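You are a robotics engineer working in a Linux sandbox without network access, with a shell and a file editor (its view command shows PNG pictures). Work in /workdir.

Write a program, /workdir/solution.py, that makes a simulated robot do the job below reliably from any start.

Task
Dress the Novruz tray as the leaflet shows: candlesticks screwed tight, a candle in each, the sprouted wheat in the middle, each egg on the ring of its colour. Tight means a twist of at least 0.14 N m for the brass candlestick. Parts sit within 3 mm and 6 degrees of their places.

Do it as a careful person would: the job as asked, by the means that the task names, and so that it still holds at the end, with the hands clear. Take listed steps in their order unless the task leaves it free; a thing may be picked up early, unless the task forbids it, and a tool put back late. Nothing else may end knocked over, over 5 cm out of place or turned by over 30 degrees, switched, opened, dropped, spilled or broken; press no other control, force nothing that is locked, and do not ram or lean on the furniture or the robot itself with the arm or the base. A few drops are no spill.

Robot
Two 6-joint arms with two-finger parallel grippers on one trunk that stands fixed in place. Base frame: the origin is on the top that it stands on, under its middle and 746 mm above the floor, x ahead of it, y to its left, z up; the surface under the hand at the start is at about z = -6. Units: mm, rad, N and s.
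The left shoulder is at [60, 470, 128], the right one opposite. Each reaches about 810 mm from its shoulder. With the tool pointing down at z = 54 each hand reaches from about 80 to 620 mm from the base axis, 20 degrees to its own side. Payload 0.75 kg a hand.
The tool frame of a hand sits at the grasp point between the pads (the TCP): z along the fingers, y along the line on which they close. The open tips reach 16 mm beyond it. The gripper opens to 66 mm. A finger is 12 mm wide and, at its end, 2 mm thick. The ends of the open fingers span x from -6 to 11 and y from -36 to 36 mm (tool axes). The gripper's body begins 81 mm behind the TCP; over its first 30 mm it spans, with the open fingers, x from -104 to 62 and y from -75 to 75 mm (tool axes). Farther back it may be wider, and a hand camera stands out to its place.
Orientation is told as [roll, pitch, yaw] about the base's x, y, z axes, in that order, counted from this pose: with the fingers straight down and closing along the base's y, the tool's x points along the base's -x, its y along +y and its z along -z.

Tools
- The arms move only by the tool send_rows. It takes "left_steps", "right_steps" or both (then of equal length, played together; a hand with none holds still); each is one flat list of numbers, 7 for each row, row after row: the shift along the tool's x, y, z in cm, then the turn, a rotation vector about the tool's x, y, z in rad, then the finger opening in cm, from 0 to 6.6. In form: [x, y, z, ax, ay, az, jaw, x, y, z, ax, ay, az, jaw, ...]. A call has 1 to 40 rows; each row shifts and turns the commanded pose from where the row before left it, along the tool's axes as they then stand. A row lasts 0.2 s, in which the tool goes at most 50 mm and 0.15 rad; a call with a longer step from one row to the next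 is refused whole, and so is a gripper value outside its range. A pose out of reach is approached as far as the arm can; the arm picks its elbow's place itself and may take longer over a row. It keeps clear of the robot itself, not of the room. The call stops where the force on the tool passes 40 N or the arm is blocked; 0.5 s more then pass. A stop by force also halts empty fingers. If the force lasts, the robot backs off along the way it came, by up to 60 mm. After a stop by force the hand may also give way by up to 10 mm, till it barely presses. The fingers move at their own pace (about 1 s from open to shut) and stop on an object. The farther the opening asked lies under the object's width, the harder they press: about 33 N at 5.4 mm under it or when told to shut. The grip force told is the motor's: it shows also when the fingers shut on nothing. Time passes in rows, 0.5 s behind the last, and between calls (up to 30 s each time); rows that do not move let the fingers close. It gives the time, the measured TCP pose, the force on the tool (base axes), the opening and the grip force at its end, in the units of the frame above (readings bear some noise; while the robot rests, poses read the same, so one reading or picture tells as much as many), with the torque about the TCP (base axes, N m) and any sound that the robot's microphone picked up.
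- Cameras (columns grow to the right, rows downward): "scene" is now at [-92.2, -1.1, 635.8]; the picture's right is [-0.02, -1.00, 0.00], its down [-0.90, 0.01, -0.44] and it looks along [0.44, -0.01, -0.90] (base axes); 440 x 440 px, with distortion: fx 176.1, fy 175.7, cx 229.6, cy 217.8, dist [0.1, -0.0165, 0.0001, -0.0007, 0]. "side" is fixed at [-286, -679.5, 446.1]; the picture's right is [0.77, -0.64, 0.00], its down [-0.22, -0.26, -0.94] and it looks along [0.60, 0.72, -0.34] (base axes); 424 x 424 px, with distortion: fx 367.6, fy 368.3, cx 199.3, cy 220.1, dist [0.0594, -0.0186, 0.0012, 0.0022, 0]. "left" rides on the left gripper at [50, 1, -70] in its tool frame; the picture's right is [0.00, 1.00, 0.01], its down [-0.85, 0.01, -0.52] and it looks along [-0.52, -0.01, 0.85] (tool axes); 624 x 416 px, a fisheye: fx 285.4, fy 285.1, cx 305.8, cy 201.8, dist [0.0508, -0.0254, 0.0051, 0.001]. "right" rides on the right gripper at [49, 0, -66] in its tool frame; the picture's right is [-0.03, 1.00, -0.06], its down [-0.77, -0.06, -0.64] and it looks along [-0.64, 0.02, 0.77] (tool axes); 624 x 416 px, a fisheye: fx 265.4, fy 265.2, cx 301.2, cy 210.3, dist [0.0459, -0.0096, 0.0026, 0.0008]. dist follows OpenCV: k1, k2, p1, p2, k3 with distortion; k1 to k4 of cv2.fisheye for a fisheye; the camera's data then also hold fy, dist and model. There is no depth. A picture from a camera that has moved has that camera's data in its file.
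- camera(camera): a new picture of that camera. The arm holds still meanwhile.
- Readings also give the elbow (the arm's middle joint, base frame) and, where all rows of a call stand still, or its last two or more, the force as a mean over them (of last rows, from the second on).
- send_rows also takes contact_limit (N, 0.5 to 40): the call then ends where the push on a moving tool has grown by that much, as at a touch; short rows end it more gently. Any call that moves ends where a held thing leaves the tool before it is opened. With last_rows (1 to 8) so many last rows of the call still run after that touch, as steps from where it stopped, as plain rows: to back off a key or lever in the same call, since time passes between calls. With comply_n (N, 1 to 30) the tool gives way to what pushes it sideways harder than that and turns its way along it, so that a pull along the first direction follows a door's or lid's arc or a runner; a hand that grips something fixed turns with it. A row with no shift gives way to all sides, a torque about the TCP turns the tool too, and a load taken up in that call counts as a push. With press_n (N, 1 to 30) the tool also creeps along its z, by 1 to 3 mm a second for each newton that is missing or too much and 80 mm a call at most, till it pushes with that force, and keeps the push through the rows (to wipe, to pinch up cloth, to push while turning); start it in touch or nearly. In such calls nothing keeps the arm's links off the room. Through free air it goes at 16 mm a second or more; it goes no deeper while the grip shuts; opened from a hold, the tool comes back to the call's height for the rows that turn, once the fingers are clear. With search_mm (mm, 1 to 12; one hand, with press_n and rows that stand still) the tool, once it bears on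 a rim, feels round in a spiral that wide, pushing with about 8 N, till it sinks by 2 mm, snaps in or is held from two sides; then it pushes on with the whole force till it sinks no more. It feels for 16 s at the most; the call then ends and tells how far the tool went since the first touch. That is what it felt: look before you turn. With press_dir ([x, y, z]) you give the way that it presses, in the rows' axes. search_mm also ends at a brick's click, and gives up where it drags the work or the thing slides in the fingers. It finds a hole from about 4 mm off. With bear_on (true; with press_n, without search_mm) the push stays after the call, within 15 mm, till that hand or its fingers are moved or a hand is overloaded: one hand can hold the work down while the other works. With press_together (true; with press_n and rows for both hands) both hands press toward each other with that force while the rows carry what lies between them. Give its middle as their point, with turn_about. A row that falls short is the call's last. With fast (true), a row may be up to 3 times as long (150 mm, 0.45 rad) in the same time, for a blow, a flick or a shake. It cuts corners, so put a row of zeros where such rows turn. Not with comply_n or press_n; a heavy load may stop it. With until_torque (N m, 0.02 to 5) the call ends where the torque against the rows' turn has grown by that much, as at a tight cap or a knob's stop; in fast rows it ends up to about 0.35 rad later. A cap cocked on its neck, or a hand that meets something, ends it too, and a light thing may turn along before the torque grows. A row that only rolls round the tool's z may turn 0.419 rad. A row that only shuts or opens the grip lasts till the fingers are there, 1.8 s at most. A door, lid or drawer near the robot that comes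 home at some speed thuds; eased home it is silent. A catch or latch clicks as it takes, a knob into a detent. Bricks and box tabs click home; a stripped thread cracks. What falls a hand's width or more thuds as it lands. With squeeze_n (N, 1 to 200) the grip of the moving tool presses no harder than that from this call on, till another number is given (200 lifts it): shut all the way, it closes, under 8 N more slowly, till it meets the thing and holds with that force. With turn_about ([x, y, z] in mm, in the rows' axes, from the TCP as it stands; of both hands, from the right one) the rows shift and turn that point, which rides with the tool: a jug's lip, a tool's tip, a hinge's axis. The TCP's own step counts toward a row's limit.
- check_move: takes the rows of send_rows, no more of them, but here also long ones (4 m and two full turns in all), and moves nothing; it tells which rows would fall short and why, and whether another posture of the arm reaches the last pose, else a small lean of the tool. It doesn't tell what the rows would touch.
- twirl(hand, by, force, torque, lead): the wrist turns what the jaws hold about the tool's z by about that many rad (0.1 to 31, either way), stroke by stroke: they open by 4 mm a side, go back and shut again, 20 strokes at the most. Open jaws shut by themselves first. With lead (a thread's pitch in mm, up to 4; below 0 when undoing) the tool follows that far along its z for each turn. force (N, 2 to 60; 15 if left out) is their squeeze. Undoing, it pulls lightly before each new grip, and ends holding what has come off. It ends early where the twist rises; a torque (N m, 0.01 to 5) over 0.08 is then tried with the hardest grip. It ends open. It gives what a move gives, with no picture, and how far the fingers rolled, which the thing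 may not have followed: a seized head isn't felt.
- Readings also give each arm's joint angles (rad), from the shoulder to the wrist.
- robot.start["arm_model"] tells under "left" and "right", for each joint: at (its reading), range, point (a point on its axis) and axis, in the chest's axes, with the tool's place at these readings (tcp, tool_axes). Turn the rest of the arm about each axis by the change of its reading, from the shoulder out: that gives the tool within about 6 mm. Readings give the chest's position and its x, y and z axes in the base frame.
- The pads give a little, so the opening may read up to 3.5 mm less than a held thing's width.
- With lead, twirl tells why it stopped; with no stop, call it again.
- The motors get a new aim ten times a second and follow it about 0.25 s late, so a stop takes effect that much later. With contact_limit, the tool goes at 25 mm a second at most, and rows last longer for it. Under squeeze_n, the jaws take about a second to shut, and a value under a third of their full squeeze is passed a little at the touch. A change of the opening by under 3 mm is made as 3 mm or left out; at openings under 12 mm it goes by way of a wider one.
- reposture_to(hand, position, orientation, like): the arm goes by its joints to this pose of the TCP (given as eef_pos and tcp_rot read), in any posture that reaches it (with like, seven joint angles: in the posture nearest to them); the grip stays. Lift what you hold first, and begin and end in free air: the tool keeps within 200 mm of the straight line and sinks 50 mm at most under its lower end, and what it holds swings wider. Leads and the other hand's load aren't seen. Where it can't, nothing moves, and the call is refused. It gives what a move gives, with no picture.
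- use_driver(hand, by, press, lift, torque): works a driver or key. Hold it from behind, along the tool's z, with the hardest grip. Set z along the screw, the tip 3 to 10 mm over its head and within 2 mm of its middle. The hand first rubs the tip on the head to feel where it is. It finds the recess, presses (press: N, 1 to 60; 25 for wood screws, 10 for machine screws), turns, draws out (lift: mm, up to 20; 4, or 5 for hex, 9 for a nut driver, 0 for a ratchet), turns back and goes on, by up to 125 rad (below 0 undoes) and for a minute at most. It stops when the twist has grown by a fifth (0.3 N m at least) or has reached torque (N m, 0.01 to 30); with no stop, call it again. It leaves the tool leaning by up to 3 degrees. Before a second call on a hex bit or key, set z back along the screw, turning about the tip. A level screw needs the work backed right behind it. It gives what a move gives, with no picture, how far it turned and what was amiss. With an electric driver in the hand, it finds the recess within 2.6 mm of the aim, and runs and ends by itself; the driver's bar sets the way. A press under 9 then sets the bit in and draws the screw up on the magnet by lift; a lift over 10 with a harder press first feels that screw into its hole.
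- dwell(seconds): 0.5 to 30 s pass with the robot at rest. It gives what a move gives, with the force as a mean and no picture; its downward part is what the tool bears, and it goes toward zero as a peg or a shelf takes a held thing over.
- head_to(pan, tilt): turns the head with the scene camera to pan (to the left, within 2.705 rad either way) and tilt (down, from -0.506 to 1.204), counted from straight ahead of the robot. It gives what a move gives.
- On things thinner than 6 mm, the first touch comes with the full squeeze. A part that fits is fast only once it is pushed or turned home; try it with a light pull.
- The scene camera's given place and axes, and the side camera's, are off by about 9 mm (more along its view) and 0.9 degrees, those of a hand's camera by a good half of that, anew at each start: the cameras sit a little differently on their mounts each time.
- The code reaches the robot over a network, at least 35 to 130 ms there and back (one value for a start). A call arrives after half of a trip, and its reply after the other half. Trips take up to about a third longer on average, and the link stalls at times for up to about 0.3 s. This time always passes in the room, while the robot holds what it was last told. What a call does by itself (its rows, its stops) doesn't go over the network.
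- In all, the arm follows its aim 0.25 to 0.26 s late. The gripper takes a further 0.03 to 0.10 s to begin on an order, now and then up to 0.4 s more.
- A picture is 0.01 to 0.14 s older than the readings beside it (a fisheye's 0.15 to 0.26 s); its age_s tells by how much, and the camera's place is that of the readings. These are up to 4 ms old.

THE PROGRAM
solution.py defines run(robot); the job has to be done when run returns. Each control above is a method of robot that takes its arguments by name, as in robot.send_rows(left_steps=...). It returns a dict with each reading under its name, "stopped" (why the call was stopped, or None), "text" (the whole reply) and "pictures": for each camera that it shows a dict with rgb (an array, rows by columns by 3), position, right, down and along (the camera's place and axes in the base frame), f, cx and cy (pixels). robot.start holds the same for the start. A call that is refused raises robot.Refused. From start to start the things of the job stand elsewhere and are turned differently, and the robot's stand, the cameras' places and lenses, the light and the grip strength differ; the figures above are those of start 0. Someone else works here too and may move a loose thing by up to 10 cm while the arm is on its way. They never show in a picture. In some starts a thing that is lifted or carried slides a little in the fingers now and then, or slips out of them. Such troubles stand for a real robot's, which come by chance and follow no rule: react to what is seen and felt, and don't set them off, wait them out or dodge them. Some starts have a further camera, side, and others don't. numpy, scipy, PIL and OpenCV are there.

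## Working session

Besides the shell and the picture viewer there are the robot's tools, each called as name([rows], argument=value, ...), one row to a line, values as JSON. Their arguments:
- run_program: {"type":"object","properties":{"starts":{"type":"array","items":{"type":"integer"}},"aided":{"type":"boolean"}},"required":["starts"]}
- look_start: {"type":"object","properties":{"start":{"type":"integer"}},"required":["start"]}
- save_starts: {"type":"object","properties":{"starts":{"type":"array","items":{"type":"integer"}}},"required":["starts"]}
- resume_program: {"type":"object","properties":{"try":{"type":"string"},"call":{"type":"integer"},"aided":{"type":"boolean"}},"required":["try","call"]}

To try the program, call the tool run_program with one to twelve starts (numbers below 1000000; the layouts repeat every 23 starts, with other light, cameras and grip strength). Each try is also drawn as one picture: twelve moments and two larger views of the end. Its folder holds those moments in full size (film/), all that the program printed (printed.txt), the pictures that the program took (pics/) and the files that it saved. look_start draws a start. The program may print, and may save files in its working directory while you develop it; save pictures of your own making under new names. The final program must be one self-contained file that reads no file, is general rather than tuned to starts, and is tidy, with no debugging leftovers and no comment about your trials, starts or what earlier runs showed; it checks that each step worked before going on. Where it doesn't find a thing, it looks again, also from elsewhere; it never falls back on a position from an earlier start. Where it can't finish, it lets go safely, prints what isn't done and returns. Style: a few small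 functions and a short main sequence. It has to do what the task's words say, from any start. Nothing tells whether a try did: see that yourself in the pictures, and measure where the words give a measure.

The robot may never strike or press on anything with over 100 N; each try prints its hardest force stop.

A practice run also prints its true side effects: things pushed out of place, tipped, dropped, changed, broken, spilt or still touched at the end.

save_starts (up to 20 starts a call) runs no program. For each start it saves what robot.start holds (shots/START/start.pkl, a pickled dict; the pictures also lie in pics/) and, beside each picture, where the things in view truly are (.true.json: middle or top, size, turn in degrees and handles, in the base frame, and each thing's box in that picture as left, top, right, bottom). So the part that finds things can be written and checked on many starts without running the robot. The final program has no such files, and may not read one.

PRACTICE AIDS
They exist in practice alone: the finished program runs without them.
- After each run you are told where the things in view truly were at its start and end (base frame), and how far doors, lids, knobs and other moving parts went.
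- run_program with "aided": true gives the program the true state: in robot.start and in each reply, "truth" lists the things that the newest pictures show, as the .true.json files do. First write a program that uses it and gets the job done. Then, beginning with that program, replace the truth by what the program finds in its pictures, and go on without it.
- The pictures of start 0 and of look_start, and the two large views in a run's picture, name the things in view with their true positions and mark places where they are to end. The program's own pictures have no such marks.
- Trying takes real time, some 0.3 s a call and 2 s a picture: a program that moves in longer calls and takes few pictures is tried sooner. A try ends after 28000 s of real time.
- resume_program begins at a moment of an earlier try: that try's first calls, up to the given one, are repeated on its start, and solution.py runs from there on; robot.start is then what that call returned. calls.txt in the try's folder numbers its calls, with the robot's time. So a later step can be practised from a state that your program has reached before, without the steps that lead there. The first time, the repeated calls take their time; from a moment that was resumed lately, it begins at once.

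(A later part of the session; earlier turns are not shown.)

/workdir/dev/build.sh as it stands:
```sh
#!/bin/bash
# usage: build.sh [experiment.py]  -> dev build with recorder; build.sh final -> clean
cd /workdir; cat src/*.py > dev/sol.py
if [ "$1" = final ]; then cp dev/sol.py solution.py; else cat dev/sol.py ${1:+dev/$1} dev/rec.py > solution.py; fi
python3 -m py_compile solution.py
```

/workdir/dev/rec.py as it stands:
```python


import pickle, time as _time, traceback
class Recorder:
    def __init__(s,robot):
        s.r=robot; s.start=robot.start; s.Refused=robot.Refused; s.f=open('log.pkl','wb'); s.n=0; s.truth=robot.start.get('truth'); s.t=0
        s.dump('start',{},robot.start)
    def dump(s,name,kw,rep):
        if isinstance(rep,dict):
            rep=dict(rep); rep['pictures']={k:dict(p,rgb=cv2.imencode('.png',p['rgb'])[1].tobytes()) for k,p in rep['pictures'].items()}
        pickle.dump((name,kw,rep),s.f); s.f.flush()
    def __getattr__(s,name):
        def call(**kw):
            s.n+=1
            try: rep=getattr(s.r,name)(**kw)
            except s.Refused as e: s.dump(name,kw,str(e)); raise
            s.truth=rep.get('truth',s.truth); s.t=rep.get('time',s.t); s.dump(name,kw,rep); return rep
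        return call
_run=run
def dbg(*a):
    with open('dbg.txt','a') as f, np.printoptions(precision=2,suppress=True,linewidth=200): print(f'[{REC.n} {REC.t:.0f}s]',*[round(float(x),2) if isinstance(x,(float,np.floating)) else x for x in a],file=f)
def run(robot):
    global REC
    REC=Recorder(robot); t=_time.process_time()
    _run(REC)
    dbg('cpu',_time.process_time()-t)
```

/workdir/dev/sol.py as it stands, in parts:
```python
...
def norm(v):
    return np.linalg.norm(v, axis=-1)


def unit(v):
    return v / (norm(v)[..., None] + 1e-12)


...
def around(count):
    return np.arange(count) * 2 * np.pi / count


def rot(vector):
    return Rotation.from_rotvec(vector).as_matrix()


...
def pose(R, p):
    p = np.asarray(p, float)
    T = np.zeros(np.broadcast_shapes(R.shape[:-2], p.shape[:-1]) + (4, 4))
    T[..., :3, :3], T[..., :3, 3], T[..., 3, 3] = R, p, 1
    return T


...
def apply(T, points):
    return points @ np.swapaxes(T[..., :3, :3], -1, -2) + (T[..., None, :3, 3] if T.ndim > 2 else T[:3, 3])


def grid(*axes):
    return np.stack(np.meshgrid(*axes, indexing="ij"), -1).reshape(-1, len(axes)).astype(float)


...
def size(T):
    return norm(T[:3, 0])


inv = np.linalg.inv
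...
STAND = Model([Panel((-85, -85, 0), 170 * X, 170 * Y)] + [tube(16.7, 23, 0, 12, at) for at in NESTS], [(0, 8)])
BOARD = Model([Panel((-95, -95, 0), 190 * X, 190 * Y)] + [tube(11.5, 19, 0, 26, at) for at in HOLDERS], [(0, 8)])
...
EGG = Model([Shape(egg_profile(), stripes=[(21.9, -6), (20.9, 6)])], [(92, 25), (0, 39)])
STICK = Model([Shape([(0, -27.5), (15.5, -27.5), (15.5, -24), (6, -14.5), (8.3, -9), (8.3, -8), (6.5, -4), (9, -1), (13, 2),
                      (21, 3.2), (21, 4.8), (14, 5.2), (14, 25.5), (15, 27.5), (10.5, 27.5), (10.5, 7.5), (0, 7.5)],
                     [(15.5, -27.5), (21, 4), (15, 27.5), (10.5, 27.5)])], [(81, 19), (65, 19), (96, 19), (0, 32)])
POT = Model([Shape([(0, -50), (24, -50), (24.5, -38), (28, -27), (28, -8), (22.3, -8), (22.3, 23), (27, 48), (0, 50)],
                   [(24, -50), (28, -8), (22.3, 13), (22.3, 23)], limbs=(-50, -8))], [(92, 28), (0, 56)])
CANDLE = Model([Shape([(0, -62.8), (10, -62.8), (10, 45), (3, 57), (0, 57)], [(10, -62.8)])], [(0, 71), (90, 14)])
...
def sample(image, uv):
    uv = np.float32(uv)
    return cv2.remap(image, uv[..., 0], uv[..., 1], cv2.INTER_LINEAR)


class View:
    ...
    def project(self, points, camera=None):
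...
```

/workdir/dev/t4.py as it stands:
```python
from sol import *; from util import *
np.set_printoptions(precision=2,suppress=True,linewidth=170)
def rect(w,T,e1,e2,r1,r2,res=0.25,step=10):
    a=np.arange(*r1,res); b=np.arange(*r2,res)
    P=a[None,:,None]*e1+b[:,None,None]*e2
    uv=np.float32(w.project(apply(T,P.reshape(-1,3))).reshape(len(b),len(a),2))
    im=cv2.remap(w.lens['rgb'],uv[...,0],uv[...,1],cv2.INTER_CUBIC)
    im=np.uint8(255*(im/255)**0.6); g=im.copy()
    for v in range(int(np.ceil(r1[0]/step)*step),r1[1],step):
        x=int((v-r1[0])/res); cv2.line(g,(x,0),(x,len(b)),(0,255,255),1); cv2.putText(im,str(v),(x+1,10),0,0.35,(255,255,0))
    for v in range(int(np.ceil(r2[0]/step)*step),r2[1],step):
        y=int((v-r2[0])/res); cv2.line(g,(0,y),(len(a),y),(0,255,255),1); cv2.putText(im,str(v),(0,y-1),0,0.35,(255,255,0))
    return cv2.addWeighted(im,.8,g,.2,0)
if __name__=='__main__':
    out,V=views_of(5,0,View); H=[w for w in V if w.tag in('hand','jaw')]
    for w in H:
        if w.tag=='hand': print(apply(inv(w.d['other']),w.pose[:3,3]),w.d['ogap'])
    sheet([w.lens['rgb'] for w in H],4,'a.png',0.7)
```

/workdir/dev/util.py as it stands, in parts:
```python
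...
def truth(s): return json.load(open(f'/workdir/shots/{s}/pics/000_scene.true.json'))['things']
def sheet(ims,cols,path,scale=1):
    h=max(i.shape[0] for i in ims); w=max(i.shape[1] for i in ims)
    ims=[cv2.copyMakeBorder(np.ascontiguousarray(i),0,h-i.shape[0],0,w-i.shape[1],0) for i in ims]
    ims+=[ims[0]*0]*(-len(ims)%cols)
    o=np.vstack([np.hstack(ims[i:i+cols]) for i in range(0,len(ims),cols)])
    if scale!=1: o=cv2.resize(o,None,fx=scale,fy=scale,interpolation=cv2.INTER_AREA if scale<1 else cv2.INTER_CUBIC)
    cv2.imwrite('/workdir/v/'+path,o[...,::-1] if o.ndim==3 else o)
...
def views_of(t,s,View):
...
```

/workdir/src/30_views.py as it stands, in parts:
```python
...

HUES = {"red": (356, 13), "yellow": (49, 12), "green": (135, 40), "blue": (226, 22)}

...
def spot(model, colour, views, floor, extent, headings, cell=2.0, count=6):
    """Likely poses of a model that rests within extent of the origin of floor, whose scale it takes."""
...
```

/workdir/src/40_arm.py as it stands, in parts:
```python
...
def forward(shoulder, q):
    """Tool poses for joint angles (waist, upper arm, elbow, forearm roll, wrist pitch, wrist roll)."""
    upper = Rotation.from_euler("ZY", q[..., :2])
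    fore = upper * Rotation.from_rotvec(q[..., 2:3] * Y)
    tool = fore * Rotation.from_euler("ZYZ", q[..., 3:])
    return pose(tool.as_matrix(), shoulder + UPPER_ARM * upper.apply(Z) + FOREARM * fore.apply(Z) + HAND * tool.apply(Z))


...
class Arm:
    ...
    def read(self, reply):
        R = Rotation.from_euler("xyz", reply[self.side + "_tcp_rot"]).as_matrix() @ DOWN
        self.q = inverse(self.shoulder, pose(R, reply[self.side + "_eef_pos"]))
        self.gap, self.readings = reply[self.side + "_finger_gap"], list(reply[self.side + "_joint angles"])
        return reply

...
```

run_program(starts=[4,8,9,11,15,16,18,19], aided=true)

```text
start 4: the program ran to its end; ended at 126 s after 85 calls; force stops 0; side effects: none; picture: runs/008_start4/film.png
truly, at the start (base frame, mm): copper novruz tray middle [227.0, 12.0, 8.0], turned 163.0 degrees; green dyed egg middle [238.0, 382.0, 18.0], turned 157.0 degrees; blue dyed egg middle [373.0, 336.0, 35.0], turned -174.0 degrees; yellow dyed egg middle [298.0, 260.0, 35.0], turned 12.0 degrees; red dyed egg middle [359.0, 224.0, 27.0], turned 154.0 degrees; red novruz candle middle [321.0, -192.0, 65.0], turned 106.0 degrees; red novruz candle middle [313.0, -248.0, 65.0], turned -34.0 degrees; pot of sprouted wheat middle [61.0, -254.0, 23.0], turned 67.0 degrees; brass candlestick middle [234.0, -314.0, 25.0], turned 161.0 degrees; brass candlestick middle [333.0, -349.0, 17.0], turned 26.0 degrees; leaflet middle [516.0, -78.0, 131.0], turned -89.0 degrees; candle board middle [257.0, -234.0, 14.0], turned -99.0 degrees; egg stand middle [336.0, 298.0, 8.0], turned -90.0 degrees; yellow t-shirt middle [311.0, -505.0, 34.0], its own corners (two of the hem, then the upper outer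 ends) [[324.0, -425.0, 0.0], [335.0, -503.0, 0.0], [212.0, -511.0, -1.0], [390.0, -453.0, 1.0]], the middle of its top edge [249.0, -591.0, 0.0], 17% lying open
truly, at the end (base frame, mm): copper novruz tray middle [227.0, 12.0, 8.0], turned 163.0 degrees; green dyed egg middle [238.0, 382.0, 18.0], turned 157.0 degrees; blue dyed egg middle [373.0, 336.0, 35.0], turned -174.0 degrees; yellow dyed egg middle [298.0, 260.0, 35.0], turned 12.0 degrees; red dyed egg middle [359.0, 224.0, 27.0], turned 154.0 degrees; red novruz candle middle [321.0, -192.0, 65.0], turned 106.0 degrees; red novruz candle middle [313.0, -248.0, 65.0], turned -34.0 degrees; pot of sprouted wheat middle [61.0, -254.0, 23.0], turned 67.0 degrees; brass candlestick middle [234.0, -314.0, 25.0], turned 161.0 degrees; brass candlestick middle [333.0, -349.0, 17.0], turned 26.0 degrees; yellow t-shirt middle [311.0, -505.0, 34.0], its own corners (two of the hem, then the upper outer ends) [[324.0, -425.0, 0.0], [335.0, -503.0, 0.0], [212.0, -511.0, -1.0], [390.0, -453.0, 1.0]], the middle of its top edge [249.0, -591.0, 0.0], 17% lying open; blue jeans middle [419.0, 547.0, 33.0], its own corners (two of the hem, then the upper outer ends) [[593.0, 583.0, 22.0], [455.0, 645.0, 24.0], [349.0, 655.0, 1.0], [392.0, 553.0, 5.0]], the middle of its top edge [336.0, 572.0, 0.0], 24% lying open; egg stand middle [336.0, 298.0, 8.0], turned -90.0 degrees; spool of red ribbon middle [540.0, -559.0, 35.0], turned -73.0 degrees; candle board middle [257.0, -234.0, 14.0], turned -99.0 degrees; tin of metal polish middle [578.0, -461.0, 31.0], turned -136.0 degrees

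start 8: the program ran to its end; ended at 125 s after 85 calls; force stops 0; side effects: none; picture: runs/008_start8/film.png
truly, at the start (base frame, mm): copper novruz tray middle [236.0, -16.0, 6.0], turned -83.0 degrees; green dyed egg middle [185.0, 316.0, 26.0], turned -154.0 degrees; blue dyed egg middle [163.0, 145.0, 17.0], turned -143.0 degrees; yellow dyed egg middle [243.0, 237.0, 26.0], turned -38.0 degrees; red dyed egg middle [380.0, 244.0, 17.0], turned 33.0 degrees; red novruz candle middle [348.0, -244.0, 67.0], turned -74.0 degrees; red novruz candle middle [342.0, -303.0, 67.0], turned 155.0 degrees; pot of sprouted wheat middle [287.0, -379.0, 54.0], turned -100.0 degrees; brass candlestick middle [291.0, -332.0, 24.0], turned -76.0 degrees; brass candlestick middle [376.0, -146.0, 16.0], turned -152.0 degrees; leaflet middle [512.0, 84.0, 129.0], turned -84.0 degrees; candle board middle [283.0, -292.0, 13.0], turned -96.0 degrees; egg stand middle [231.0, 255.0, 6.0], turned -66.0 degrees; yellow t-shirt middle [397.0, -556.0, 32.0], its own corners (two of the hem, then the upper outer ends) [[394.0, -476.0, -2.0], [419.0, -549.0, -2.0], [300.0, -581.0, -3.0], [464.0, -489.0, -1.0]], the middle of its top edge [352.0, -652.0, -2.0], 17% lying open
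truly, at the end (base frame, mm): copper novruz tray middle [236.0, -16.0, 6.0], turned -83.0 degrees; green dyed egg middle [185.0, 316.0, 26.0], turned -154.0 degrees; blue dyed egg middle [163.0, 145.0, 17.0], turned -143.0 degrees; yellow dyed egg middle [243.0, 237.0, 26.0], turned -38.0 degrees; red dyed egg middle [380.0, 244.0, 17.0], turned 33.0 degrees; red novruz candle middle [348.0, -244.0, 67.0], turned -74.0 degrees; red novruz candle middle [342.0, -303.0, 67.0], turned 155.0 degrees; pot of sprouted wheat middle [287.0, -379.0, 54.0], turned -100.0 degrees; brass candlestick middle [291.0, -332.0, 24.0], turned -76.0 degrees; brass candlestick middle [376.0, -146.0, 16.0], turned -152.0 degrees; blue jeans middle [297.0, 497.0, 31.0], its own corners (two of the hem, then the upper outer ends) [[461.0, 566.0, 20.0], [314.0, 599.0, 22.0], [207.0, 589.0, -1.0], [270.0, 497.0, 3.0]], the middle of its top edge [210.0, 505.0, -2.0], 24% lying open; yellow t-shirt middle [397.0, -556.0, 32.0], its own corners (two of the hem, then the upper outer ends) [[394.0, -476.0, -2.0], [419.0, -549.0, -2.0], [300.0, -581.0, -3.0], [464.0, -489.0, -1.0]], the middle of its top edge [352.0, -652.0, -2.0], 17% lying open; candle board middle [283.0, -292.0, 13.0], turned -96.0 degrees; egg stand middle [231.0, 255.0, 6.0], turned -66.0 degrees; tin of metal polish middle [583.0, -445.0, 26.0], turned -82.0 degrees; spool of red ribbon middle [604.0, -614.0, 33.0], turned -125.0 degrees

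start 9: the program ran to its end; ended at 125 s after 86 calls; force stops 0; side effects: none; picture: runs/008_start9/film.png
truly, at the start (base frame, mm): copper novruz tray middle [316.0, 18.0, 9.0], turned 159.0 degrees; green dyed egg middle [233.0, 476.0, 21.0], turned -62.0 degrees; blue dyed egg middle [279.0, 294.0, 30.0], turned -86.0 degrees; yellow dyed egg middle [562.0, 333.0, 21.0], turned 143.0 degrees; red dyed egg middle [416.0, 213.0, 30.0], turned -158.0 degrees; red novruz candle middle [383.0, -239.0, 74.0], turned -164.0 degrees; red novruz candle middle [366.0, -300.0, 74.0], turned -20.0 degrees; pot of sprouted wheat middle [208.0, -346.0, 60.0], turned 50.0 degrees; brass candlestick middle [320.0, -231.0, 29.0], turned -13.0 degrees; brass candlestick middle [322.0, -374.0, 29.0], turned -174.0 degrees; egg stand middle [355.0, 299.0, 9.0], turned -92.0 degrees; candle board middle [306.0, -279.0, 17.0], turned -105.0 degrees; leaflet middle [608.0, 84.0, 131.0], turned -99.0 degrees
truly, at the end (base frame, mm): copper novruz tray middle [316.0, 18.0, 9.0], turned 159.0 degrees; green dyed egg middle [233.0, 476.0, 21.0], turned -62.0 degrees; blue dyed egg middle [279.0, 294.0, 30.0], turned -86.0 degrees; yellow dyed egg middle [562.0, 333.0, 21.0], turned 143.0 degrees; red dyed egg middle [416.0, 213.0, 30.0], turned -158.0 degrees; red novruz candle middle [383.0, -239.0, 74.0], turned -164.0 degrees; red novruz candle middle [366.0, -300.0, 74.0], turned -20.0 degrees; pot of sprouted wheat middle [208.0, -346.0, 60.0], turned 50.0 degrees; brass candlestick middle [320.0, -231.0, 29.0], turned -13.0 degrees; brass candlestick middle [322.0, -374.0, 29.0], turned -174.0 degrees; yellow t-shirt middle [365.0, -532.0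, 34.0], its own corners (two of the hem, then the upper outer ends) [[378.0, -453.0, 0.0], [388.0, -530.0, 0.0], [265.0, -538.0, 0.0], [444.0, -480.0, 2.0]], the middle of its top edge [302.0, -618.0, 0.0], 17% lying open; blue jeans middle [477.0, 520.0, 33.0], its own corners (two of the hem, then the upper outer ends) [[651.0, 555.0, 23.0], [513.0, 617.0, 25.0], [407.0, 628.0, 1.0], [450.0, 525.0, 5.0]], the middle of its top edge [393.0, 545.0, 0.0], 24% lying open; egg stand middle [355.0, 299.0, 9.0], turned -92.0 degrees; candle board middle [306.0, -279.0, 17.0], turned -105.0 degrees; spool of red ribbon middle [521.0, -587.0, 33.0], turned -68.0 degrees; tin of metal polish middle [630.0, -485.0, 31.0], turned -98.0 degrees

start 11: the program ran to its end; ended at 127 s after 86 calls; force stops 0; side effects: none; picture: runs/008_start11/film.png
truly, at the start (base frame, mm): copper novruz tray middle [300.0, 12.0, 3.0], turned -103.0 degrees; green dyed egg middle [214.0, 360.0, 14.0], turned 135.0 degrees; blue dyed egg middle [244.0, 160.0, 15.0], turned -55.0 degrees; yellow dyed egg middle [486.0, 283.0, 14.0], turned -168.0 degrees; red dyed egg middle [323.0, 204.0, 23.0], turned -2.0 degrees; red novruz candle middle [380.0, -215.0, 66.0], turned 93.0 degrees; red novruz candle middle [368.0, -252.0, 66.0], turned 55.0 degrees; pot of sprouted wheat middle [390.0, -341.0, 52.0], turned -60.0 degrees; brass candlestick middle [424.0, -183.0, 15.0], turned 1.0 degrees; brass candlestick middle [318.0, -358.0, 22.0], turned -38.0 degrees; candle board middle [323.0, -276.0, 10.0], turned -85.0 degrees; egg stand middle [313.0, 289.0, 3.0], turned -101.0 degrees; leaflet middle [592.0, 78.0, 125.0], turned -93.0 degrees; yellow t-shirt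 middle [402.0, -536.0, 28.0], its own corners (two of the hem, then the upper outer ends) [[408.0, -455.0, -6.0], [425.0, -531.0, -6.0], [304.0, -551.0, -6.0], [476.0, -476.0, -4.0]], the middle of its top edge [348.0, -627.0, -6.0], 17% lying open; tin of metal polish middle [590.0, -456.0, 21.0], turned -77.0 degrees; blue jeans middle [415.0, 522.0, 27.0], its own corners (two of the hem, then the upper outer ends) [[585.0, 574.0, 17.0], [442.0, 622.0, 19.0], [335.0, 623.0, -5.0], [388.0, 525.0, -1.0]], the middle of its top edge [329.0, 539.0, -6.0], 24% lying open
truly, at the end (base frame, mm): copper novruz tray middle [300.0, 12.0, 3.0], turned -103.0 degrees; green dyed egg middle [214.0, 360.0, 14.0], turned 135.0 degrees; blue dyed egg middle [244.0, 160.0, 15.0], turned -55.0 degrees; yellow dyed egg middle [486.0, 283.0, 14.0], turned -168.0 degrees; red dyed egg middle [323.0, 204.0, 23.0], turned -2.0 degrees; red novruz candle middle [380.0, -215.0, 66.0], turned 93.0 degrees; red novruz candle middle [368.0, -252.0, 66.0], turned 55.0 degrees; pot of sprouted wheat middle [390.0, -341.0, 52.0], turned -60.0 degrees; brass candlestick middle [424.0, -183.0, 15.0], turned 1.0 degrees; brass candlestick middle [318.0, -358.0, 22.0], turned -38.0 degrees; yellow t-shirt middle [402.0, -536.0, 28.0], its own corners (two of the hem, then the upper outer ends) [[408.0, -455.0, -6.0], [425.0, -531.0, -6.0], [304.0, -551.0, -6.0], [476.0, -476.0, -4.0]], the middle of its top edge [348.0, -627.0, -6.0], 17% lying open; blue jeans middle [415.0, 522.0, 27.0], its own corners (two of the hem, then the upper outer ends) [[585.0, 574.0, 17.0], [442.0, 622.0, 19.0], [335.0, 623.0, -5.0], [388.0, 525.0, -1.0]], the middle of its top edge [329.0, 539.0, -6.0], 24%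 lying open; egg stand middle [313.0, 289.0, 3.0], turned -101.0 degrees; candle board middle [323.0, -276.0, 10.0], turned -85.0 degrees; tin of metal polish middle [590.0, -456.0, 21.0], turned -77.0 degrees; spool of red ribbon middle [638.0, -553.0, 27.0], turned -124.0 degrees

start 15: the program ran to its end; ended at 128 s after 81 calls; force stops 0; side effects: none; picture: runs/008_start15/film.png
truly, at the start (base frame, mm): copper novruz tray middle [266.0, 1.0, 8.0], turned -98.0 degrees; green dyed egg middle [72.0, 196.0, 18.0], turned 64.0 degrees; blue dyed egg middle [373.0, 337.0, 18.0], turned -151.0 degrees; yellow dyed egg middle [203.0, 389.0, 18.0], turned 68.0 degrees; red dyed egg middle [384.0, 152.0, 19.0], turned 144.0 degrees; red novruz candle middle [343.0, -244.0, 66.0], turned -91.0 degrees; red novruz candle middle [369.0, -279.0, 66.0], turned -14.0 degrees; pot of sprouted wheat middle [234.0, -366.0, 54.0], turned 120.0 degrees; brass candlestick middle [178.0, -200.0, 18.0], turned 102.0 degrees; brass candlestick middle [401.0, -225.0, 18.0], turned -7.0 degrees; leaflet middle [503.0, 61.0, 131.0], turned -87.0 degrees; candle board middle [295.0, -305.0, 15.0], turned -81.0 degrees; egg stand middle [231.0, 259.0, 8.0], turned -75.0 degrees; blue jeans middle [298.0, 502.0, 33.0], its own corners (two of the hem, then the upper outer ends) [[460.0, 574.0, 22.0], [313.0, 605.0, 24.0], [206.0, 592.0, 1.0], [270.0, 501.0, 5.0]], the middle of its top edge [211.0, 509.0, 0.0], 24% lying open; yellow t-shirt middle [414.0, -550.0, 34.0], its own corners (two of the hem, then the upper outer ends) [[410.0, -469.0, 0.0], [436.0, -542.0, 0.0], [318.0, -576.0, 0.0], [480.0, -482.0, 1.0]], the middle of its top edge [371.0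, -646.0, 0.0], 17% lying open
truly, at the end (base frame, mm): copper novruz tray middle [266.0, 1.0, 8.0], turned -98.0 degrees; green dyed egg middle [72.0, 196.0, 18.0], turned 64.0 degrees; blue dyed egg middle [373.0, 337.0, 18.0], turned -151.0 degrees; yellow dyed egg middle [203.0, 389.0, 18.0], turned 68.0 degrees; red dyed egg middle [384.0, 152.0, 19.0], turned 144.0 degrees; red novruz candle middle [343.0, -244.0, 66.0], turned -91.0 degrees; red novruz candle middle [369.0, -279.0, 66.0], turned -14.0 degrees; pot of sprouted wheat middle [234.0, -366.0, 54.0], turned 120.0 degrees; brass candlestick middle [178.0, -200.0, 18.0], turned 102.0 degrees; brass candlestick middle [401.0, -225.0, 18.0], turned -7.0 degrees; blue jeans middle [298.0, 502.0, 33.0], its own corners (two of the hem, then the upper outer ends) [[460.0, 574.0, 22.0], [313.0, 605.0, 24.0], [206.0, 592.0, 1.0], [270.0, 501.0, 5.0]], the middle of its top edge [211.0, 509.0, 0.0], 24% lying open; yellow t-shirt middle [414.0, -550.0, 34.0], its own corners (two of the hem, then the upper outer ends) [[410.0, -469.0, 0.0], [436.0, -542.0, 0.0], [318.0, -576.0, 0.0], [480.0, -482.0, 1.0]], the middle of its top edge [371.0, -646.0, 0.0], 17% lying open; candle board middle [295.0, -305.0, 15.0], turned -81.0 degrees; egg stand middle [231.0, 259.0, 8.0], turned -75.0 degrees; spool of red ribbon middle [625.0, -604.0, 32.0], turned -92.0 degrees; tin of metal polish middle [648.0, -437.0, 30.0], turned -120.0 degrees

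start 16: the program ran to its end; ended at 132 s after 97 calls; force stops 0; side effects: none; picture: runs/008_start16/film.png
truly, at the start (base frame, mm): copper novruz tray middle [292.0, 99.0, 7.0], turned -93.0 degrees; green dyed egg middle [316.0, 426.0, 37.0], turned -22.0 degrees; blue dyed egg middle [250.0, 262.0, 19.0], turned -89.0 degrees; yellow dyed egg middle [231.0, 413.0, 38.0], turned -128.0 degrees; red dyed egg middle [430.0, 398.0, 18.0], turned 20.0 degrees; red novruz candle middle [383.0, -121.0, 72.0], turned -32.0 degrees; red novruz candle middle [385.0, -186.0, 72.0], turned -56.0 degrees; pot of sprouted wheat middle [371.0, -275.0, 58.0], turned -87.0 degrees; brass candlestick middle [233.0, -277.0, 24.0], turned -155.0 degrees; brass candlestick middle [215.0, -91.0, 24.0], turned 159.0 degrees; candle board middle [320.0, -182.0, 14.0], turned -88.0 degrees; leaflet middle [593.0, 168.0, 129.0], turned -86.0 degrees; egg stand middle [279.0, 377.0, 7.0], turned -82.0 degrees; yellow t-shirt middle [427.0, -435.0, 32.0], its own corners (two of the hem, then the upper outer ends) [[427.0, -354.0, -2.0], [449.0, -429.0, -3.0], [329.0, -457.0, -3.0], [496.0, -371.0, -1.0]], the middle of its top edge [379.0, -529.0, -2.0], 17% lying open; tin of metal polish middle [667.0, -304.0, 28.0], turned -76.0 degrees; blue jeans middle [366.0, 621.0, 30.0], its own corners (two of the hem, then the upper outer ends) [[532.0, 684.0, 20.0], [386.0, 723.0, 22.0], [280.0, 716.0, -2.0], [339.0, 622.0, 3.0]], the middle of its top edge [280.0, 632.0, -2.0], 24% lying open
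truly, at the end (base frame, mm): copper novruz tray middle [292.0, 99.0, 7.0], turned -93.0 degrees; green dyed egg middle [316.0, 426.0, 37.0], turned -22.0 degrees; blue dyed egg middle [250.0, 262.0, 19.0], turned -89.0 degrees; yellow dyed egg middle [231.0, 413.0, 38.0], turned -128.0 degrees; red dyed egg middle [430.0, 398.0, 18.0], turned 20.0 degrees; red novruz candle middle [383.0, -121.0, 72.0], turned -32.0 degrees; red novruz candle middle [385.0, -186.0, 72.0], turned -56.0 degrees; pot of sprouted wheat middle [371.0, -275.0, 58.0], turned -87.0 degrees; brass candlestick middle [233.0, -277.0, 24.0], turned -155.0 degrees; brass candlestick middle [215.0, -91.0, 24.0], turned 159.0 degrees; yellow t-shirt middle [427.0, -435.0, 32.0], its own corners (two of the hem, then the upper outer ends) [[427.0, -354.0, -2.0], [449.0, -429.0, -3.0], [329.0, -457.0, -3.0], [496.0, -371.0, -1.0]], the middle of its top edge [379.0, -529.0, -2.0], 17% lying open; blue jeans middle [366.0, 621.0, 30.0], its own corners (two of the hem, then the upper outer ends) [[532.0, 684.0, 20.0], [386.0, 723.0, 22.0], [280.0, 716.0, -2.0], [339.0, 622.0, 3.0]], the middle of its top edge [280.0, 632.0, -2.0], 24% lying open; egg stand middle [279.0, 377.0, 7.0], turned -82.0 degrees; spool of red ribbon middle [629.0, -488.0, 32.0], turned -130.0 degrees; candle board middle [320.0, -182.0, 14.0], turned -88.0 degrees; leaflet middle [593.0, 168.0, 129.0], turned -86.0 degrees

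start 18: the program ran to its end; ended at 130 s after 92 calls; force stops 0; side effects: none; picture: runs/008_start18/film.png
truly, at the start (base frame, mm): copper novruz tray middle [253.0, 77.0, 4.0], turned -101.0 degrees; green dyed egg middle [229.0, 337.0, 26.0], turned 175.0 degrees; blue dyed egg middle [225.0, 454.0, 16.0], turned 121.0 degrees; yellow dyed egg middle [419.0, 424.0, 16.0], turned 4.0 degrees; red dyed egg middle [379.0, 288.0, 24.0], turned 35.0 degrees; red novruz candle middle [313.0, -141.0, 69.0], turned 28.0 degrees; red novruz candle middle [307.0, -205.0, 69.0], turned -68.0 degrees; pot of sprouted wheat middle [188.0, -141.0, 55.0], turned -157.0 degrees; brass candlestick middle [311.0, -74.0, 15.0], turned 106.0 degrees; brass candlestick middle [134.0, -264.0, 21.0], turned 162.0 degrees; leaflet middle [542.0, 22.0, 126.0], turned -89.0 degrees; egg stand middle [284.0, 349.0, 4.0], turned -78.0 degrees; candle board middle [244.0, -194.0, 12.0], turned -95.0 degrees; blue jeans middle [386.0, 594.0, 28.0], its own corners (two of the hem, then the upper outer ends) [[558.0, 639.0, 18.0], [417.0, 693.0, 20.0], [310.0, 698.0, -4.0], [358.0, 598.0, 0.0]], the middle of its top edge [301.0, 615.0, -5.0], 24% lying open
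truly, at the end (base frame, mm): copper novruz tray middle [253.0, 77.0, 4.0], turned -101.0 degrees; green dyed egg middle [229.0, 337.0, 26.0], turned 175.0 degrees; blue dyed egg middle [225.0, 454.0, 16.0], turned 121.0 degrees; yellow dyed egg middle [419.0, 424.0, 16.0], turned 4.0 degrees; red dyed egg middle [379.0, 288.0, 24.0], turned 35.0 degrees; red novruz candle middle [313.0, -141.0, 69.0], turned 28.0 degrees; red novruz candle middle [307.0, -205.0, 69.0], turned -68.0 degrees; pot of sprouted wheat middle [188.0, -141.0, 55.0], turned -157.0 degrees; brass candlestick middle [311.0, -74.0, 15.0], turned 106.0 degrees; brass candlestick middle [134.0, -264.0, 21.0], turned 162.0 degrees; yellow t-shirt middle [329.0, -462.0, 29.0], its own corners (two of the hem, then the upper outer ends) [[338.0, -382.0, -5.0], [352.0, -458.0, -5.0], [230.0, -473.0, -5.0], [406.0, -406.0, -3.0]], the middle of its top edge [271.0, -550.0, -5.0], 17% lying open; blue jeans middle [386.0, 594.0, 28.0], its own corners (two of the hem, then the upper outer ends) [[558.0, 639.0, 18.0], [417.0, 693.0, 20.0], [310.0, 698.0, -4.0], [358.0, 598.0, 0.0]], the middle of its top edge [301.0, 615.0, -5.0], 24% lying open; egg stand middle [284.0, 349.0, 4.0], turned -78.0 degrees; spool of red ribbon middle [476.0, -493.0, 31.0], turned -57.0 degrees; candle board middle [244.0, -194.0, 12.0], turned -95.0 degrees; tin of metal polish middle [595.0, -397.0, 22.0], turned -61.0 degrees

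start 19: the program ran to its end; ended at 128 s after 85 calls; force stops 0; side effects: none; picture: runs/008_start19/film.png
truly, at the start (base frame, mm): copper novruz tray middle [323.0, 72.0, 4.0], turned -72.0 degrees; green dyed egg middle [516.0, 308.0, 14.0], turned 2.0 degrees; blue dyed egg middle [129.0, 287.0, 14.0], turned -3.0 degrees; yellow dyed egg middle [298.0, 430.0, 15.0], turned 123.0 degrees; red dyed egg middle [338.0, 220.0, 14.0], turned -101.0 degrees; red novruz candle middle [398.0, -136.0, 62.0], turned 115.0 degrees; red novruz candle middle [406.0, -192.0, 62.0], turned -105.0 degrees; pot of sprouted wheat middle [342.0, -385.0, 19.0], turned 4.0 degrees; brass candlestick middle [351.0, -184.0, 21.0], turned -82.0 degrees; brass candlestick middle [238.0, -118.0, 14.0], turned 147.0 degrees; candle board middle [349.0, -196.0, 10.0], turned -82.0 degrees; egg stand middle [301.0, 331.0, 4.0], turned -82.0 degrees; leaflet middle [574.0, 2.0, 127.0], turned -85.0 degrees; yellow t-shirt middle [461.0, -463.0, 30.0], its own corners (two of the hem, then the upper outer ends) [[459.0, -382.0, -4.0], [484.0, -456.0, -4.0], [365.0, -488.0, -5.0], [529.0, -396.0, -3.0]], the middle of its top edge [417.0, -559.0, -4.0], 17% lying open; blue jeans middle [364.0, 590.0, 28.0], its own corners (two of the hem, then the upper outer ends) [[528.0, 659.0, 18.0], [381.0, 693.0, 20.0], [275.0, 682.0, -3.0], [337.0, 590.0, 1.0]], the middle of its top edge [277.0, 599.0, -4.0], 24% lying open
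truly, at the end (base frame, mm): copper novruz tray middle [323.0, 72.0, 4.0], turned -72.0 degrees; green dyed egg middle [516.0, 308.0, 14.0], turned 2.0 degrees; blue dyed egg middle [129.0, 287.0, 14.0], turned -3.0 degrees; yellow dyed egg middle [298.0, 430.0, 15.0], turned 123.0 degrees; red dyed egg middle [338.0, 220.0, 14.0], turned -101.0 degrees; red novruz candle middle [398.0, -136.0, 62.0], turned 115.0 degrees; red novruz candle middle [406.0, -192.0, 62.0], turned -105.0 degrees; pot of sprouted wheat middle [342.0, -385.0, 19.0], turned 4.0 degrees; brass candlestick middle [351.0, -184.0, 21.0], turned -82.0 degrees; brass candlestick middle [238.0, -118.0, 14.0], turned 147.0 degrees; blue jeans middle [364.0, 590.0, 28.0], its own corners (two of the hem, then the upper outer ends) [[528.0, 659.0, 18.0], [381.0, 693.0, 20.0], [275.0, 682.0, -3.0], [337.0, 590.0, 1.0]], the middle of its top edge [277.0, 599.0, -4.0], 24% lying open; yellow t-shirt middle [461.0, -463.0, 30.0], its own corners (two of the hem, then the upper outer ends) [[459.0, -382.0, -4.0], [484.0, -456.0, -4.0], [365.0, -488.0, -5.0], [529.0, -396.0, -3.0]], the middle of its top edge [417.0, -559.0, -4.0], 17% lying open; egg stand middle [301.0, 331.0, 4.0], turned -82.0 degrees; candle board middle [349.0, -196.0, 10.0], turned -82.0 degrees; spool of red ribbon middle [636.0, -534.0, 31.0], turned -57.0 degrees; tin of metal polish middle [645.0, -385.0, 25.0], turned -78.0 degrees
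```

```bash
cd /workdir/dev
cat > lead.py <<'E'
import sys,glob; from t4 import *
D=np.array([[float(x) for x in l.split()[4:]] for p in sys.argv[1:] for f in glob.glob(f'../runs/{p}_*/dbg.txt') for l in open(f) if 'LEAD' in l])
n,q,off,err,way=D[:,0],D[:,1:7]/1000,D[:,7:13],D[:,13:19],D[:,19:25]
print(len(D),'err mean',err.mean(0),'sd',err.std(0))
T=forward(np.zeros(3),q*[0,1,1,1,1,1]); a,b,c=np.sin(q[:,1]),np.sin(q[:,1]+q[:,2]),T[:,0,2]
for j,F in enumerate([[],[a,b,c],[b,c],[T[:,1,2]],[c],[]]):
    F=np.c_[np.ones(len(q)),*F]; A=np.c_[F,F*way[:,j:j+1]]; k=np.linalg.lstsq(A,off[:,j])[0]; print(j,k,(A@k-off[:,j]).std().round(1))
E
python3 lead.py 008; grep -h "copper" ../runs/008*/dbg.txt | cut -c1-150; grep -h leaflet ../runs/008*/dbg.txt;  grep -h cpu ../runs/008*/dbg.txt | head -2
```

```text
336 err mean [ 0.12  0.97 -1.79 -0.81  2.09  0.25] sd [4.65 4.2  5.47 5.27 4.2  4.94]
0 [0.15 4.03] 4.6
1 [  1.79 -16.1  -11.58  -2.91  21.51   8.72 -15.23   2.57] 4.0
2 [-2.48 -8.46 -3.53  7.29  0.55  2.1 ] 5.4
3 [ 0.13 10.03  2.1   0.23] 4.6
4 [ 0.01 -6.38  1.27 -0.64] 3.9
5 [0.27 4.61] 4.8
[37 60s] [302.64  13.07  -9.5 ] 278.19 -102.31 [0.57 0.38 0.26 0.39 0.25 0.29 0.48 0.54 0.27 0.3  0.36 0.25 0.25 0.45] {'name': 'copper novruz tray', 
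[34 61s] [266.24   0.22  -2.81] 257.13 -98.05 [0.38 0.24 0.21 0.24 0.22 0.19 0.32 0.42 0.44 0.42 0.39 0.28 0.26 0.4 ] {'name': 'copper novruz tray', '
[40 62s] [286.92 101.12  -4.97] 289.29 -92.37 [0.34 0.24 0.21 0.27 0.21 0.21 0.34 0.41 0.24 0.25 0.31 0.22 0.2  0.39] {'name': 'copper novruz tray', '
[39 61s] [253.49  76.15  -6.18] 286.51 -100.98 [0.29 0.23 0.25 0.23 0.22 0.2  0.29 0.66 0.29 0.31 0.45 0.29 0.32 0.55] {'name': 'copper novruz tray', 
[37 61s] [328.23  72.45  -6.26] 256.17 -71.68 [0.59 0.33 0.32 0.44 0.31 0.39 0.53 0.75 0.43 0.41 0.55 0.41 0.36 0.65] {'name': 'copper novruz tray', '
[37 61s] [229.59  13.42  -3.63] 255.11 161.82 [0.53 0.33 0.3  0.41 0.34 0.34 0.49 0.37 0.28 0.27 0.31 0.29 0.27 0.37] {'name': 'copper novruz tray', '
[35 63s] [235.18 -16.81  -3.31] 270.74 -82.77 [0.47 0.28 0.24 0.3  0.25 0.23 0.41 0.55 0.34 0.32 0.35 0.28 0.34 0.44] {'name': 'copper novruz tray', '
[38 61s] [314.38  18.47  -1.97] 284.25 159.44 [0.4  0.25 0.19 0.32 0.27 0.26 0.38 0.5  0.31 0.28 0.39 0.24 0.29 0.5 ] {'name': 'copper novruz tray', '
[0 0s] leaflet 0.96 [633.68  72.93 255.74]
[0 0s] leaflet 0.95 [556.95  71.28 263.93]
[0 0s] leaflet 1.0 [641.97 172.19 269.07]
[0 0s] leaflet 0.74 [620.55  23.85 265.21]
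[0 0s] leaflet 0.78 [656.45   8.93 266.7 ]
[0 0s] leaflet 0.99 [553.97 -75.92 267.14]
[0 0s] leaflet 0.94 [564.62  91.08 254.24]
[0 0s] leaflet 0.81 [689.64  40.42 260.82]
[86 127s] cpu 6.2
[81 128s] cpu 6.15
```

```bash
cd /workdir/dev; cat > t12.py <<'E'
from t4 import *
ims=[]
for s in (4,9,18,19):
    out,V=views_of(8,s,View); sc=norm(out['tray'][:3,0])
    xs,ys=np.arange(620,-20,-1.6),np.arange(680,-680,-1.6); P=grid(xs,ys,[out['tray'][2,3]+25]).reshape(len(xs),len(ys),3); acc=0;W=0
    for w in V:
        if w.tag not in('survey','tray'): continue
        uv=w.project(P); k=(sample(w.clear,uv)>3)*(unit(w.pose[:3,3]-P)[...,2]**4)
        acc=acc+sample(w.rgb,uv)*k[...,None]; W=W+k
    ims.append(np.uint8(255*np.clip(acc/(W[...,None]+.1)*1.4,0,1)))
sheet(ims,2,'a.png')
E
python3 t12.py
```

```text
(no output)
```

View /workdir/v/a.png

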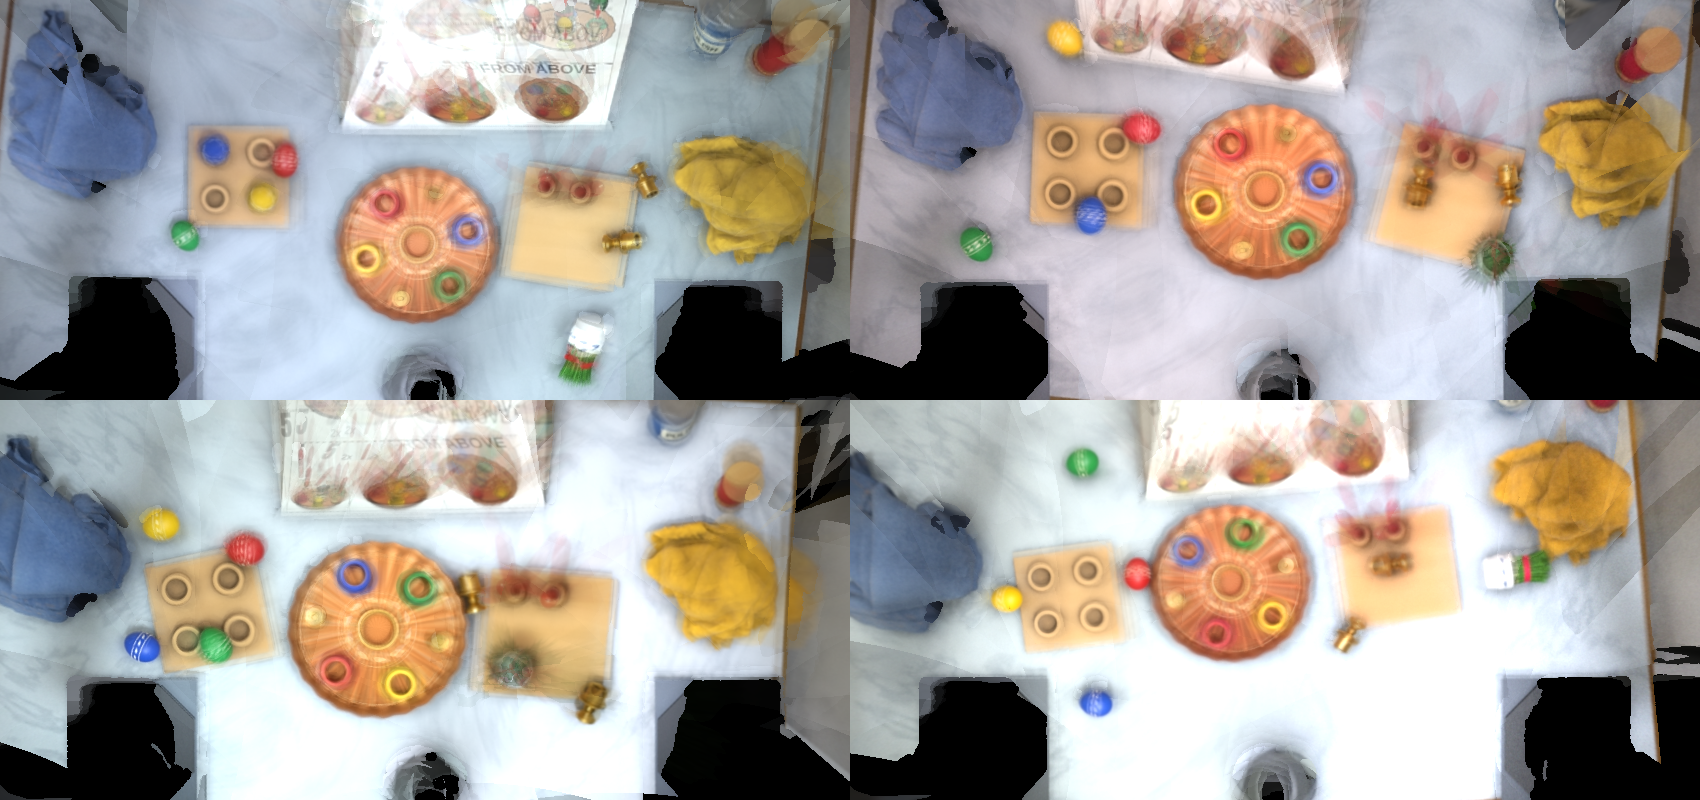

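```bash
cd /workdir/dev; python3 - <<'E'
import glob; from t4 import *
np.set_printoptions(precision=0)
for s in (4,9,16):
  for side in ('left','right'):
    D=np.array([[float(x) for x in l.split()[4:]] for l in open(f'../runs/008_start{s}/dbg.txt') if 'LEAD '+side in l]); e=D[:,13:19]; w=D[:,19:]
    print(s,side,e.mean(0),e.std(0),(e*w).mean(0))
for j in (0,3,5): print(D[:,1+j].astype(int)); print(D[:,7+j]); print(D[:,19+j]*1)
E
```

```text
4 left [-1.  1. -1. -0.  2. -0.] [4. 4. 4. 4. 3. 5.] [-1.  0.  0.  1. -1.  2.]
4 right [ 3. -0. -0. -2.  3.  2.] [5. 2. 3. 6. 4. 5.] [ 1. -0.  0. -2. -2.  1.]
9 left [-1.  3. -4. -1.  3. -0.] [4. 6. 6. 4. 4. 4.] [-1. -2. -2.  0. -2.  1.]
9 right [ 1. -0. -2. -3.  2.  1.] [5. 3. 4. 6. 5. 5.] [ 0. -1. -2. -3. -3. -1.]
16 left [-1.  0. -1.  0.  4. -1.] [4. 5. 5. 4. 4. 4.] [ 0.  2.  1. -0. -2.  2.]
16 right [ 1. -1.  2. -1. -0.  2.] [4. 4. 5. 6. 4. 5.] [-1.  1. -1. -1. -1.  1.]
[ -60  291 1219 1277  790 1061 1195 1871  -43  323  427  262  772  950 1252  807  354 1598  888 1362 1236  -33]
[14.  4.  6.  4. -1.  3.  3.  8. -2.  3.  4. -7.  3.  6.  8. -2. -3.  5. -3.  0. -5. -4.]
[-1.  1.  1.  1. -1.  1.  1.  1. -1.  1.  1. -1.  1.  1.  1. -1. -1.  1. -1.  1. -1. -1.]
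[  24  912   27 -127  339  158 -132 -594    2    6 -148 -121 -300 -179  -13 -300  186 -622  -85 -250  -72  -23]
[-20.  14.  -2.  -6.   5.   2.   0.  -9.   3.   0.   0.   5.  -2.   5.   3.  -1.   7.  -5.   1.   0.   4.   5.]
[ 1.  1. -1. -1.  1. -1. -1. -1.  1. -1. -1.  1. -1.  1.  1. -1.  1. -1.  1. -1.  1.  1.]
[  -57  -429   778   878  -616  -646 -1593   177   -43  -249  -116  -297  -897  -712  -360  -769 -1293 -1407  -728  -683 -1525   -53]
[ 12.  -2.   7.   6.  -4.  -1. -10.  11.  -1.  -4.   5.  -3.  -3.   6.  10.  -2.  -0.   6.  12.   1.  -8.   7.]
[-1. -1.  1.  1. -1. -1. -1.  1. -1. -1.  1. -1. -1.  1.  1. -1. -1.  1.  1.  1. -1.  1.]
```

```bash
cd /workdir; python3 - <<'E'
p='/workdir/src/30_views.py'; s=open(p).read()
s=s.replace('"blue": (226, 22)}','"blue": (226, 22),\n        "brass": (40, 14), "grass": (110, 45)}')
open(p,'w').write(s)
E
dev/build.sh; cd dev; cat >> t4.py <<'E'
def gauge(tray,s):
    tr=truth(s%23)[0]; return pose(tray[:3,:3]/size(tray),tray[:3,3])@inv(pose(rot(Z*np.radians(tr['yaw'])),[*tr['centre'][:2],tr['foot_top_z'][0]]))
SETS=[(8,s) for s in (4,8,9,11,15,16,18,19)]+[(5,0),(5,22)]
E
cat > t13.py <<'E'
from t4 import *
import time
K=[('green dyed',EGG,'green'),('blue dyed',EGG,'blue'),('yellow dyed',EGG,'yellow'),('red dyed',EGG,'red'),('stick',STICK,'brass'),('pot of',POT,None),('novruz candle',CANDLE,'red'),('stand',STAND,None),('board',BOARD,None)]
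for r,s in SETS:
    out,V=views_of(r,s,View); tray=out['tray']; G=gauge(tray,s); W=[w for w in V if w.tag=='survey']; o=f'{s}: '; t0=time.time()
    for n,m,c in K:
        C=np.array([apply(G,np.array(t['centre'])) for t in truth(s) if n in t['name']]); sg=np.sign(C[0,1])
        H=spot(m,c,[w for w in W if w.pose[1,3]*sg>0],pose(tray[:3,:3],[300,sg*300,tray[2,3]]),(300,280),around(24 if len(m.parts)==1 else 72),2. if len(m.parts)==1 else 4.,3000); U=[]
        for sc,T in H:
            if all(norm(T[:2,3]-u[1][:2,3])>25 for u in U): U.append((sc,T))
            if len(U)>len(C): break
        o+=' '+n[:6]+':'+','.join(('*' if norm(C[:,:2]-T[:2,3]).min()<12 else '')+'%.0f'%(sc*100) for sc,T in U)
    print(o,round(time.time()-t0,1))
E
python3 t13.py
```

```text
4:  green :*149,80 blue d:*164,84 yellow:*158,102 red dy:*141,112 stick:*103,79,75 pot of:33,32 novruz:*70,*62,56 stand:*44,27 board:*45,24 5.8
8:  green :*145,77 blue d:*149,110 yellow:*135,74 red dy:*158,89 stick:*73,71,71 pot of:36,31 novruz:*70,*69,57 stand:*50,23 board:*65,34 5.9
9:  green :*145,70 blue d:*146,75 yellow:*129,84 red dy:*145,102 stick:77,75,73 pot of:33,30 novruz:*68,*65,57 stand:*50,29 board:*59,35 5.8
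11:  green :*151,79 blue d:*162,114 yellow:*165,76 red dy:*140,109 stick:*103,73,72 pot of:33,29 novruz:*64,*63,58 stand:*56,32 board:*58,33 5.9
15:  green :*155,76 blue d:*164,112 yellow:*161,76 red dy:*160,109 stick:*103,81,*79 pot of:34,28 novruz:*67,*66,46 stand:*60,26 board:*41,23 6.0
16:  green :*164,103 blue d:*165,105 yellow:*155,107 red dy:*150,89 stick:*78,*76,73 pot of:22,22 novruz:45,41,37 stand:*63,31 board:*44,29 6.0
18:  green :*143,80 blue d:*160,106 yellow:*166,108 red dy:*137,86 stick:*85,*83,79 pot of:28,23 novruz:*55,44,42 stand:*53,27 board:*65,41 5.9
19:  green :*153,100 blue d:*157,109 yellow:*165,78 red dy:*146,102 stick:89,*88,74 pot of:30,30 novruz:*67,*59,58 stand:*56,33 board:*45,27 6.2
0:  green :*139,72 blue d:*149,104 yellow:*159,67 red dy:*139,87 stick:76,73,70 pot of:33,33 novruz:*66,*62,42 stand:*52,31 board:*64,36 5.5
22:  green :*147,78 blue d:*153,83 yellow:*166,76 red dy:*139,105 stick:74,71,*68 pot of:32,*29 novruz:*68,*67,43 stand:*56,22 board:*67,33 5.2
```

```bash
cd /workdir/dev; cat > t14.py <<'E'
from t4 import *
ims=[]
for r,s in [(8,8),(8,9),(8,18),(5,0)]:
    out,V=views_of(r,s,View); W=[w for w in V if w.tag=='survey' and w.pose[1,3]<0]; w=W[-2] if r==8 else W[-1]
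    c=w.project(np.array([t['centre'] for t in truth(s) if 'board' in t['name']]))[0].astype(int); sl=np.s_[max(c[1]-110,0):c[1]+110,max(c[0]-140,0):c[0]+140]
    h,sa,v=cv2.split(w.hsv); g=lambda a:np.uint8(np.clip(a,0,1)*255)[sl][...,None].repeat(3,2)
    lv=np.log(v+.03); con=cv2.morphologyEx(lv,cv2.MORPH_CLOSE,np.ones((15,15)))-cv2.morphologyEx(lv,cv2.MORPH_OPEN,np.ones((15,15)))
    ims+=[w.lens['rgb'][sl],g((h-20)/35),g((sa-.3)/.7),g(con)]
sheet(ims,4,'a.png',1.3)
E
python3 t14.py
```

```text
(no output)
```

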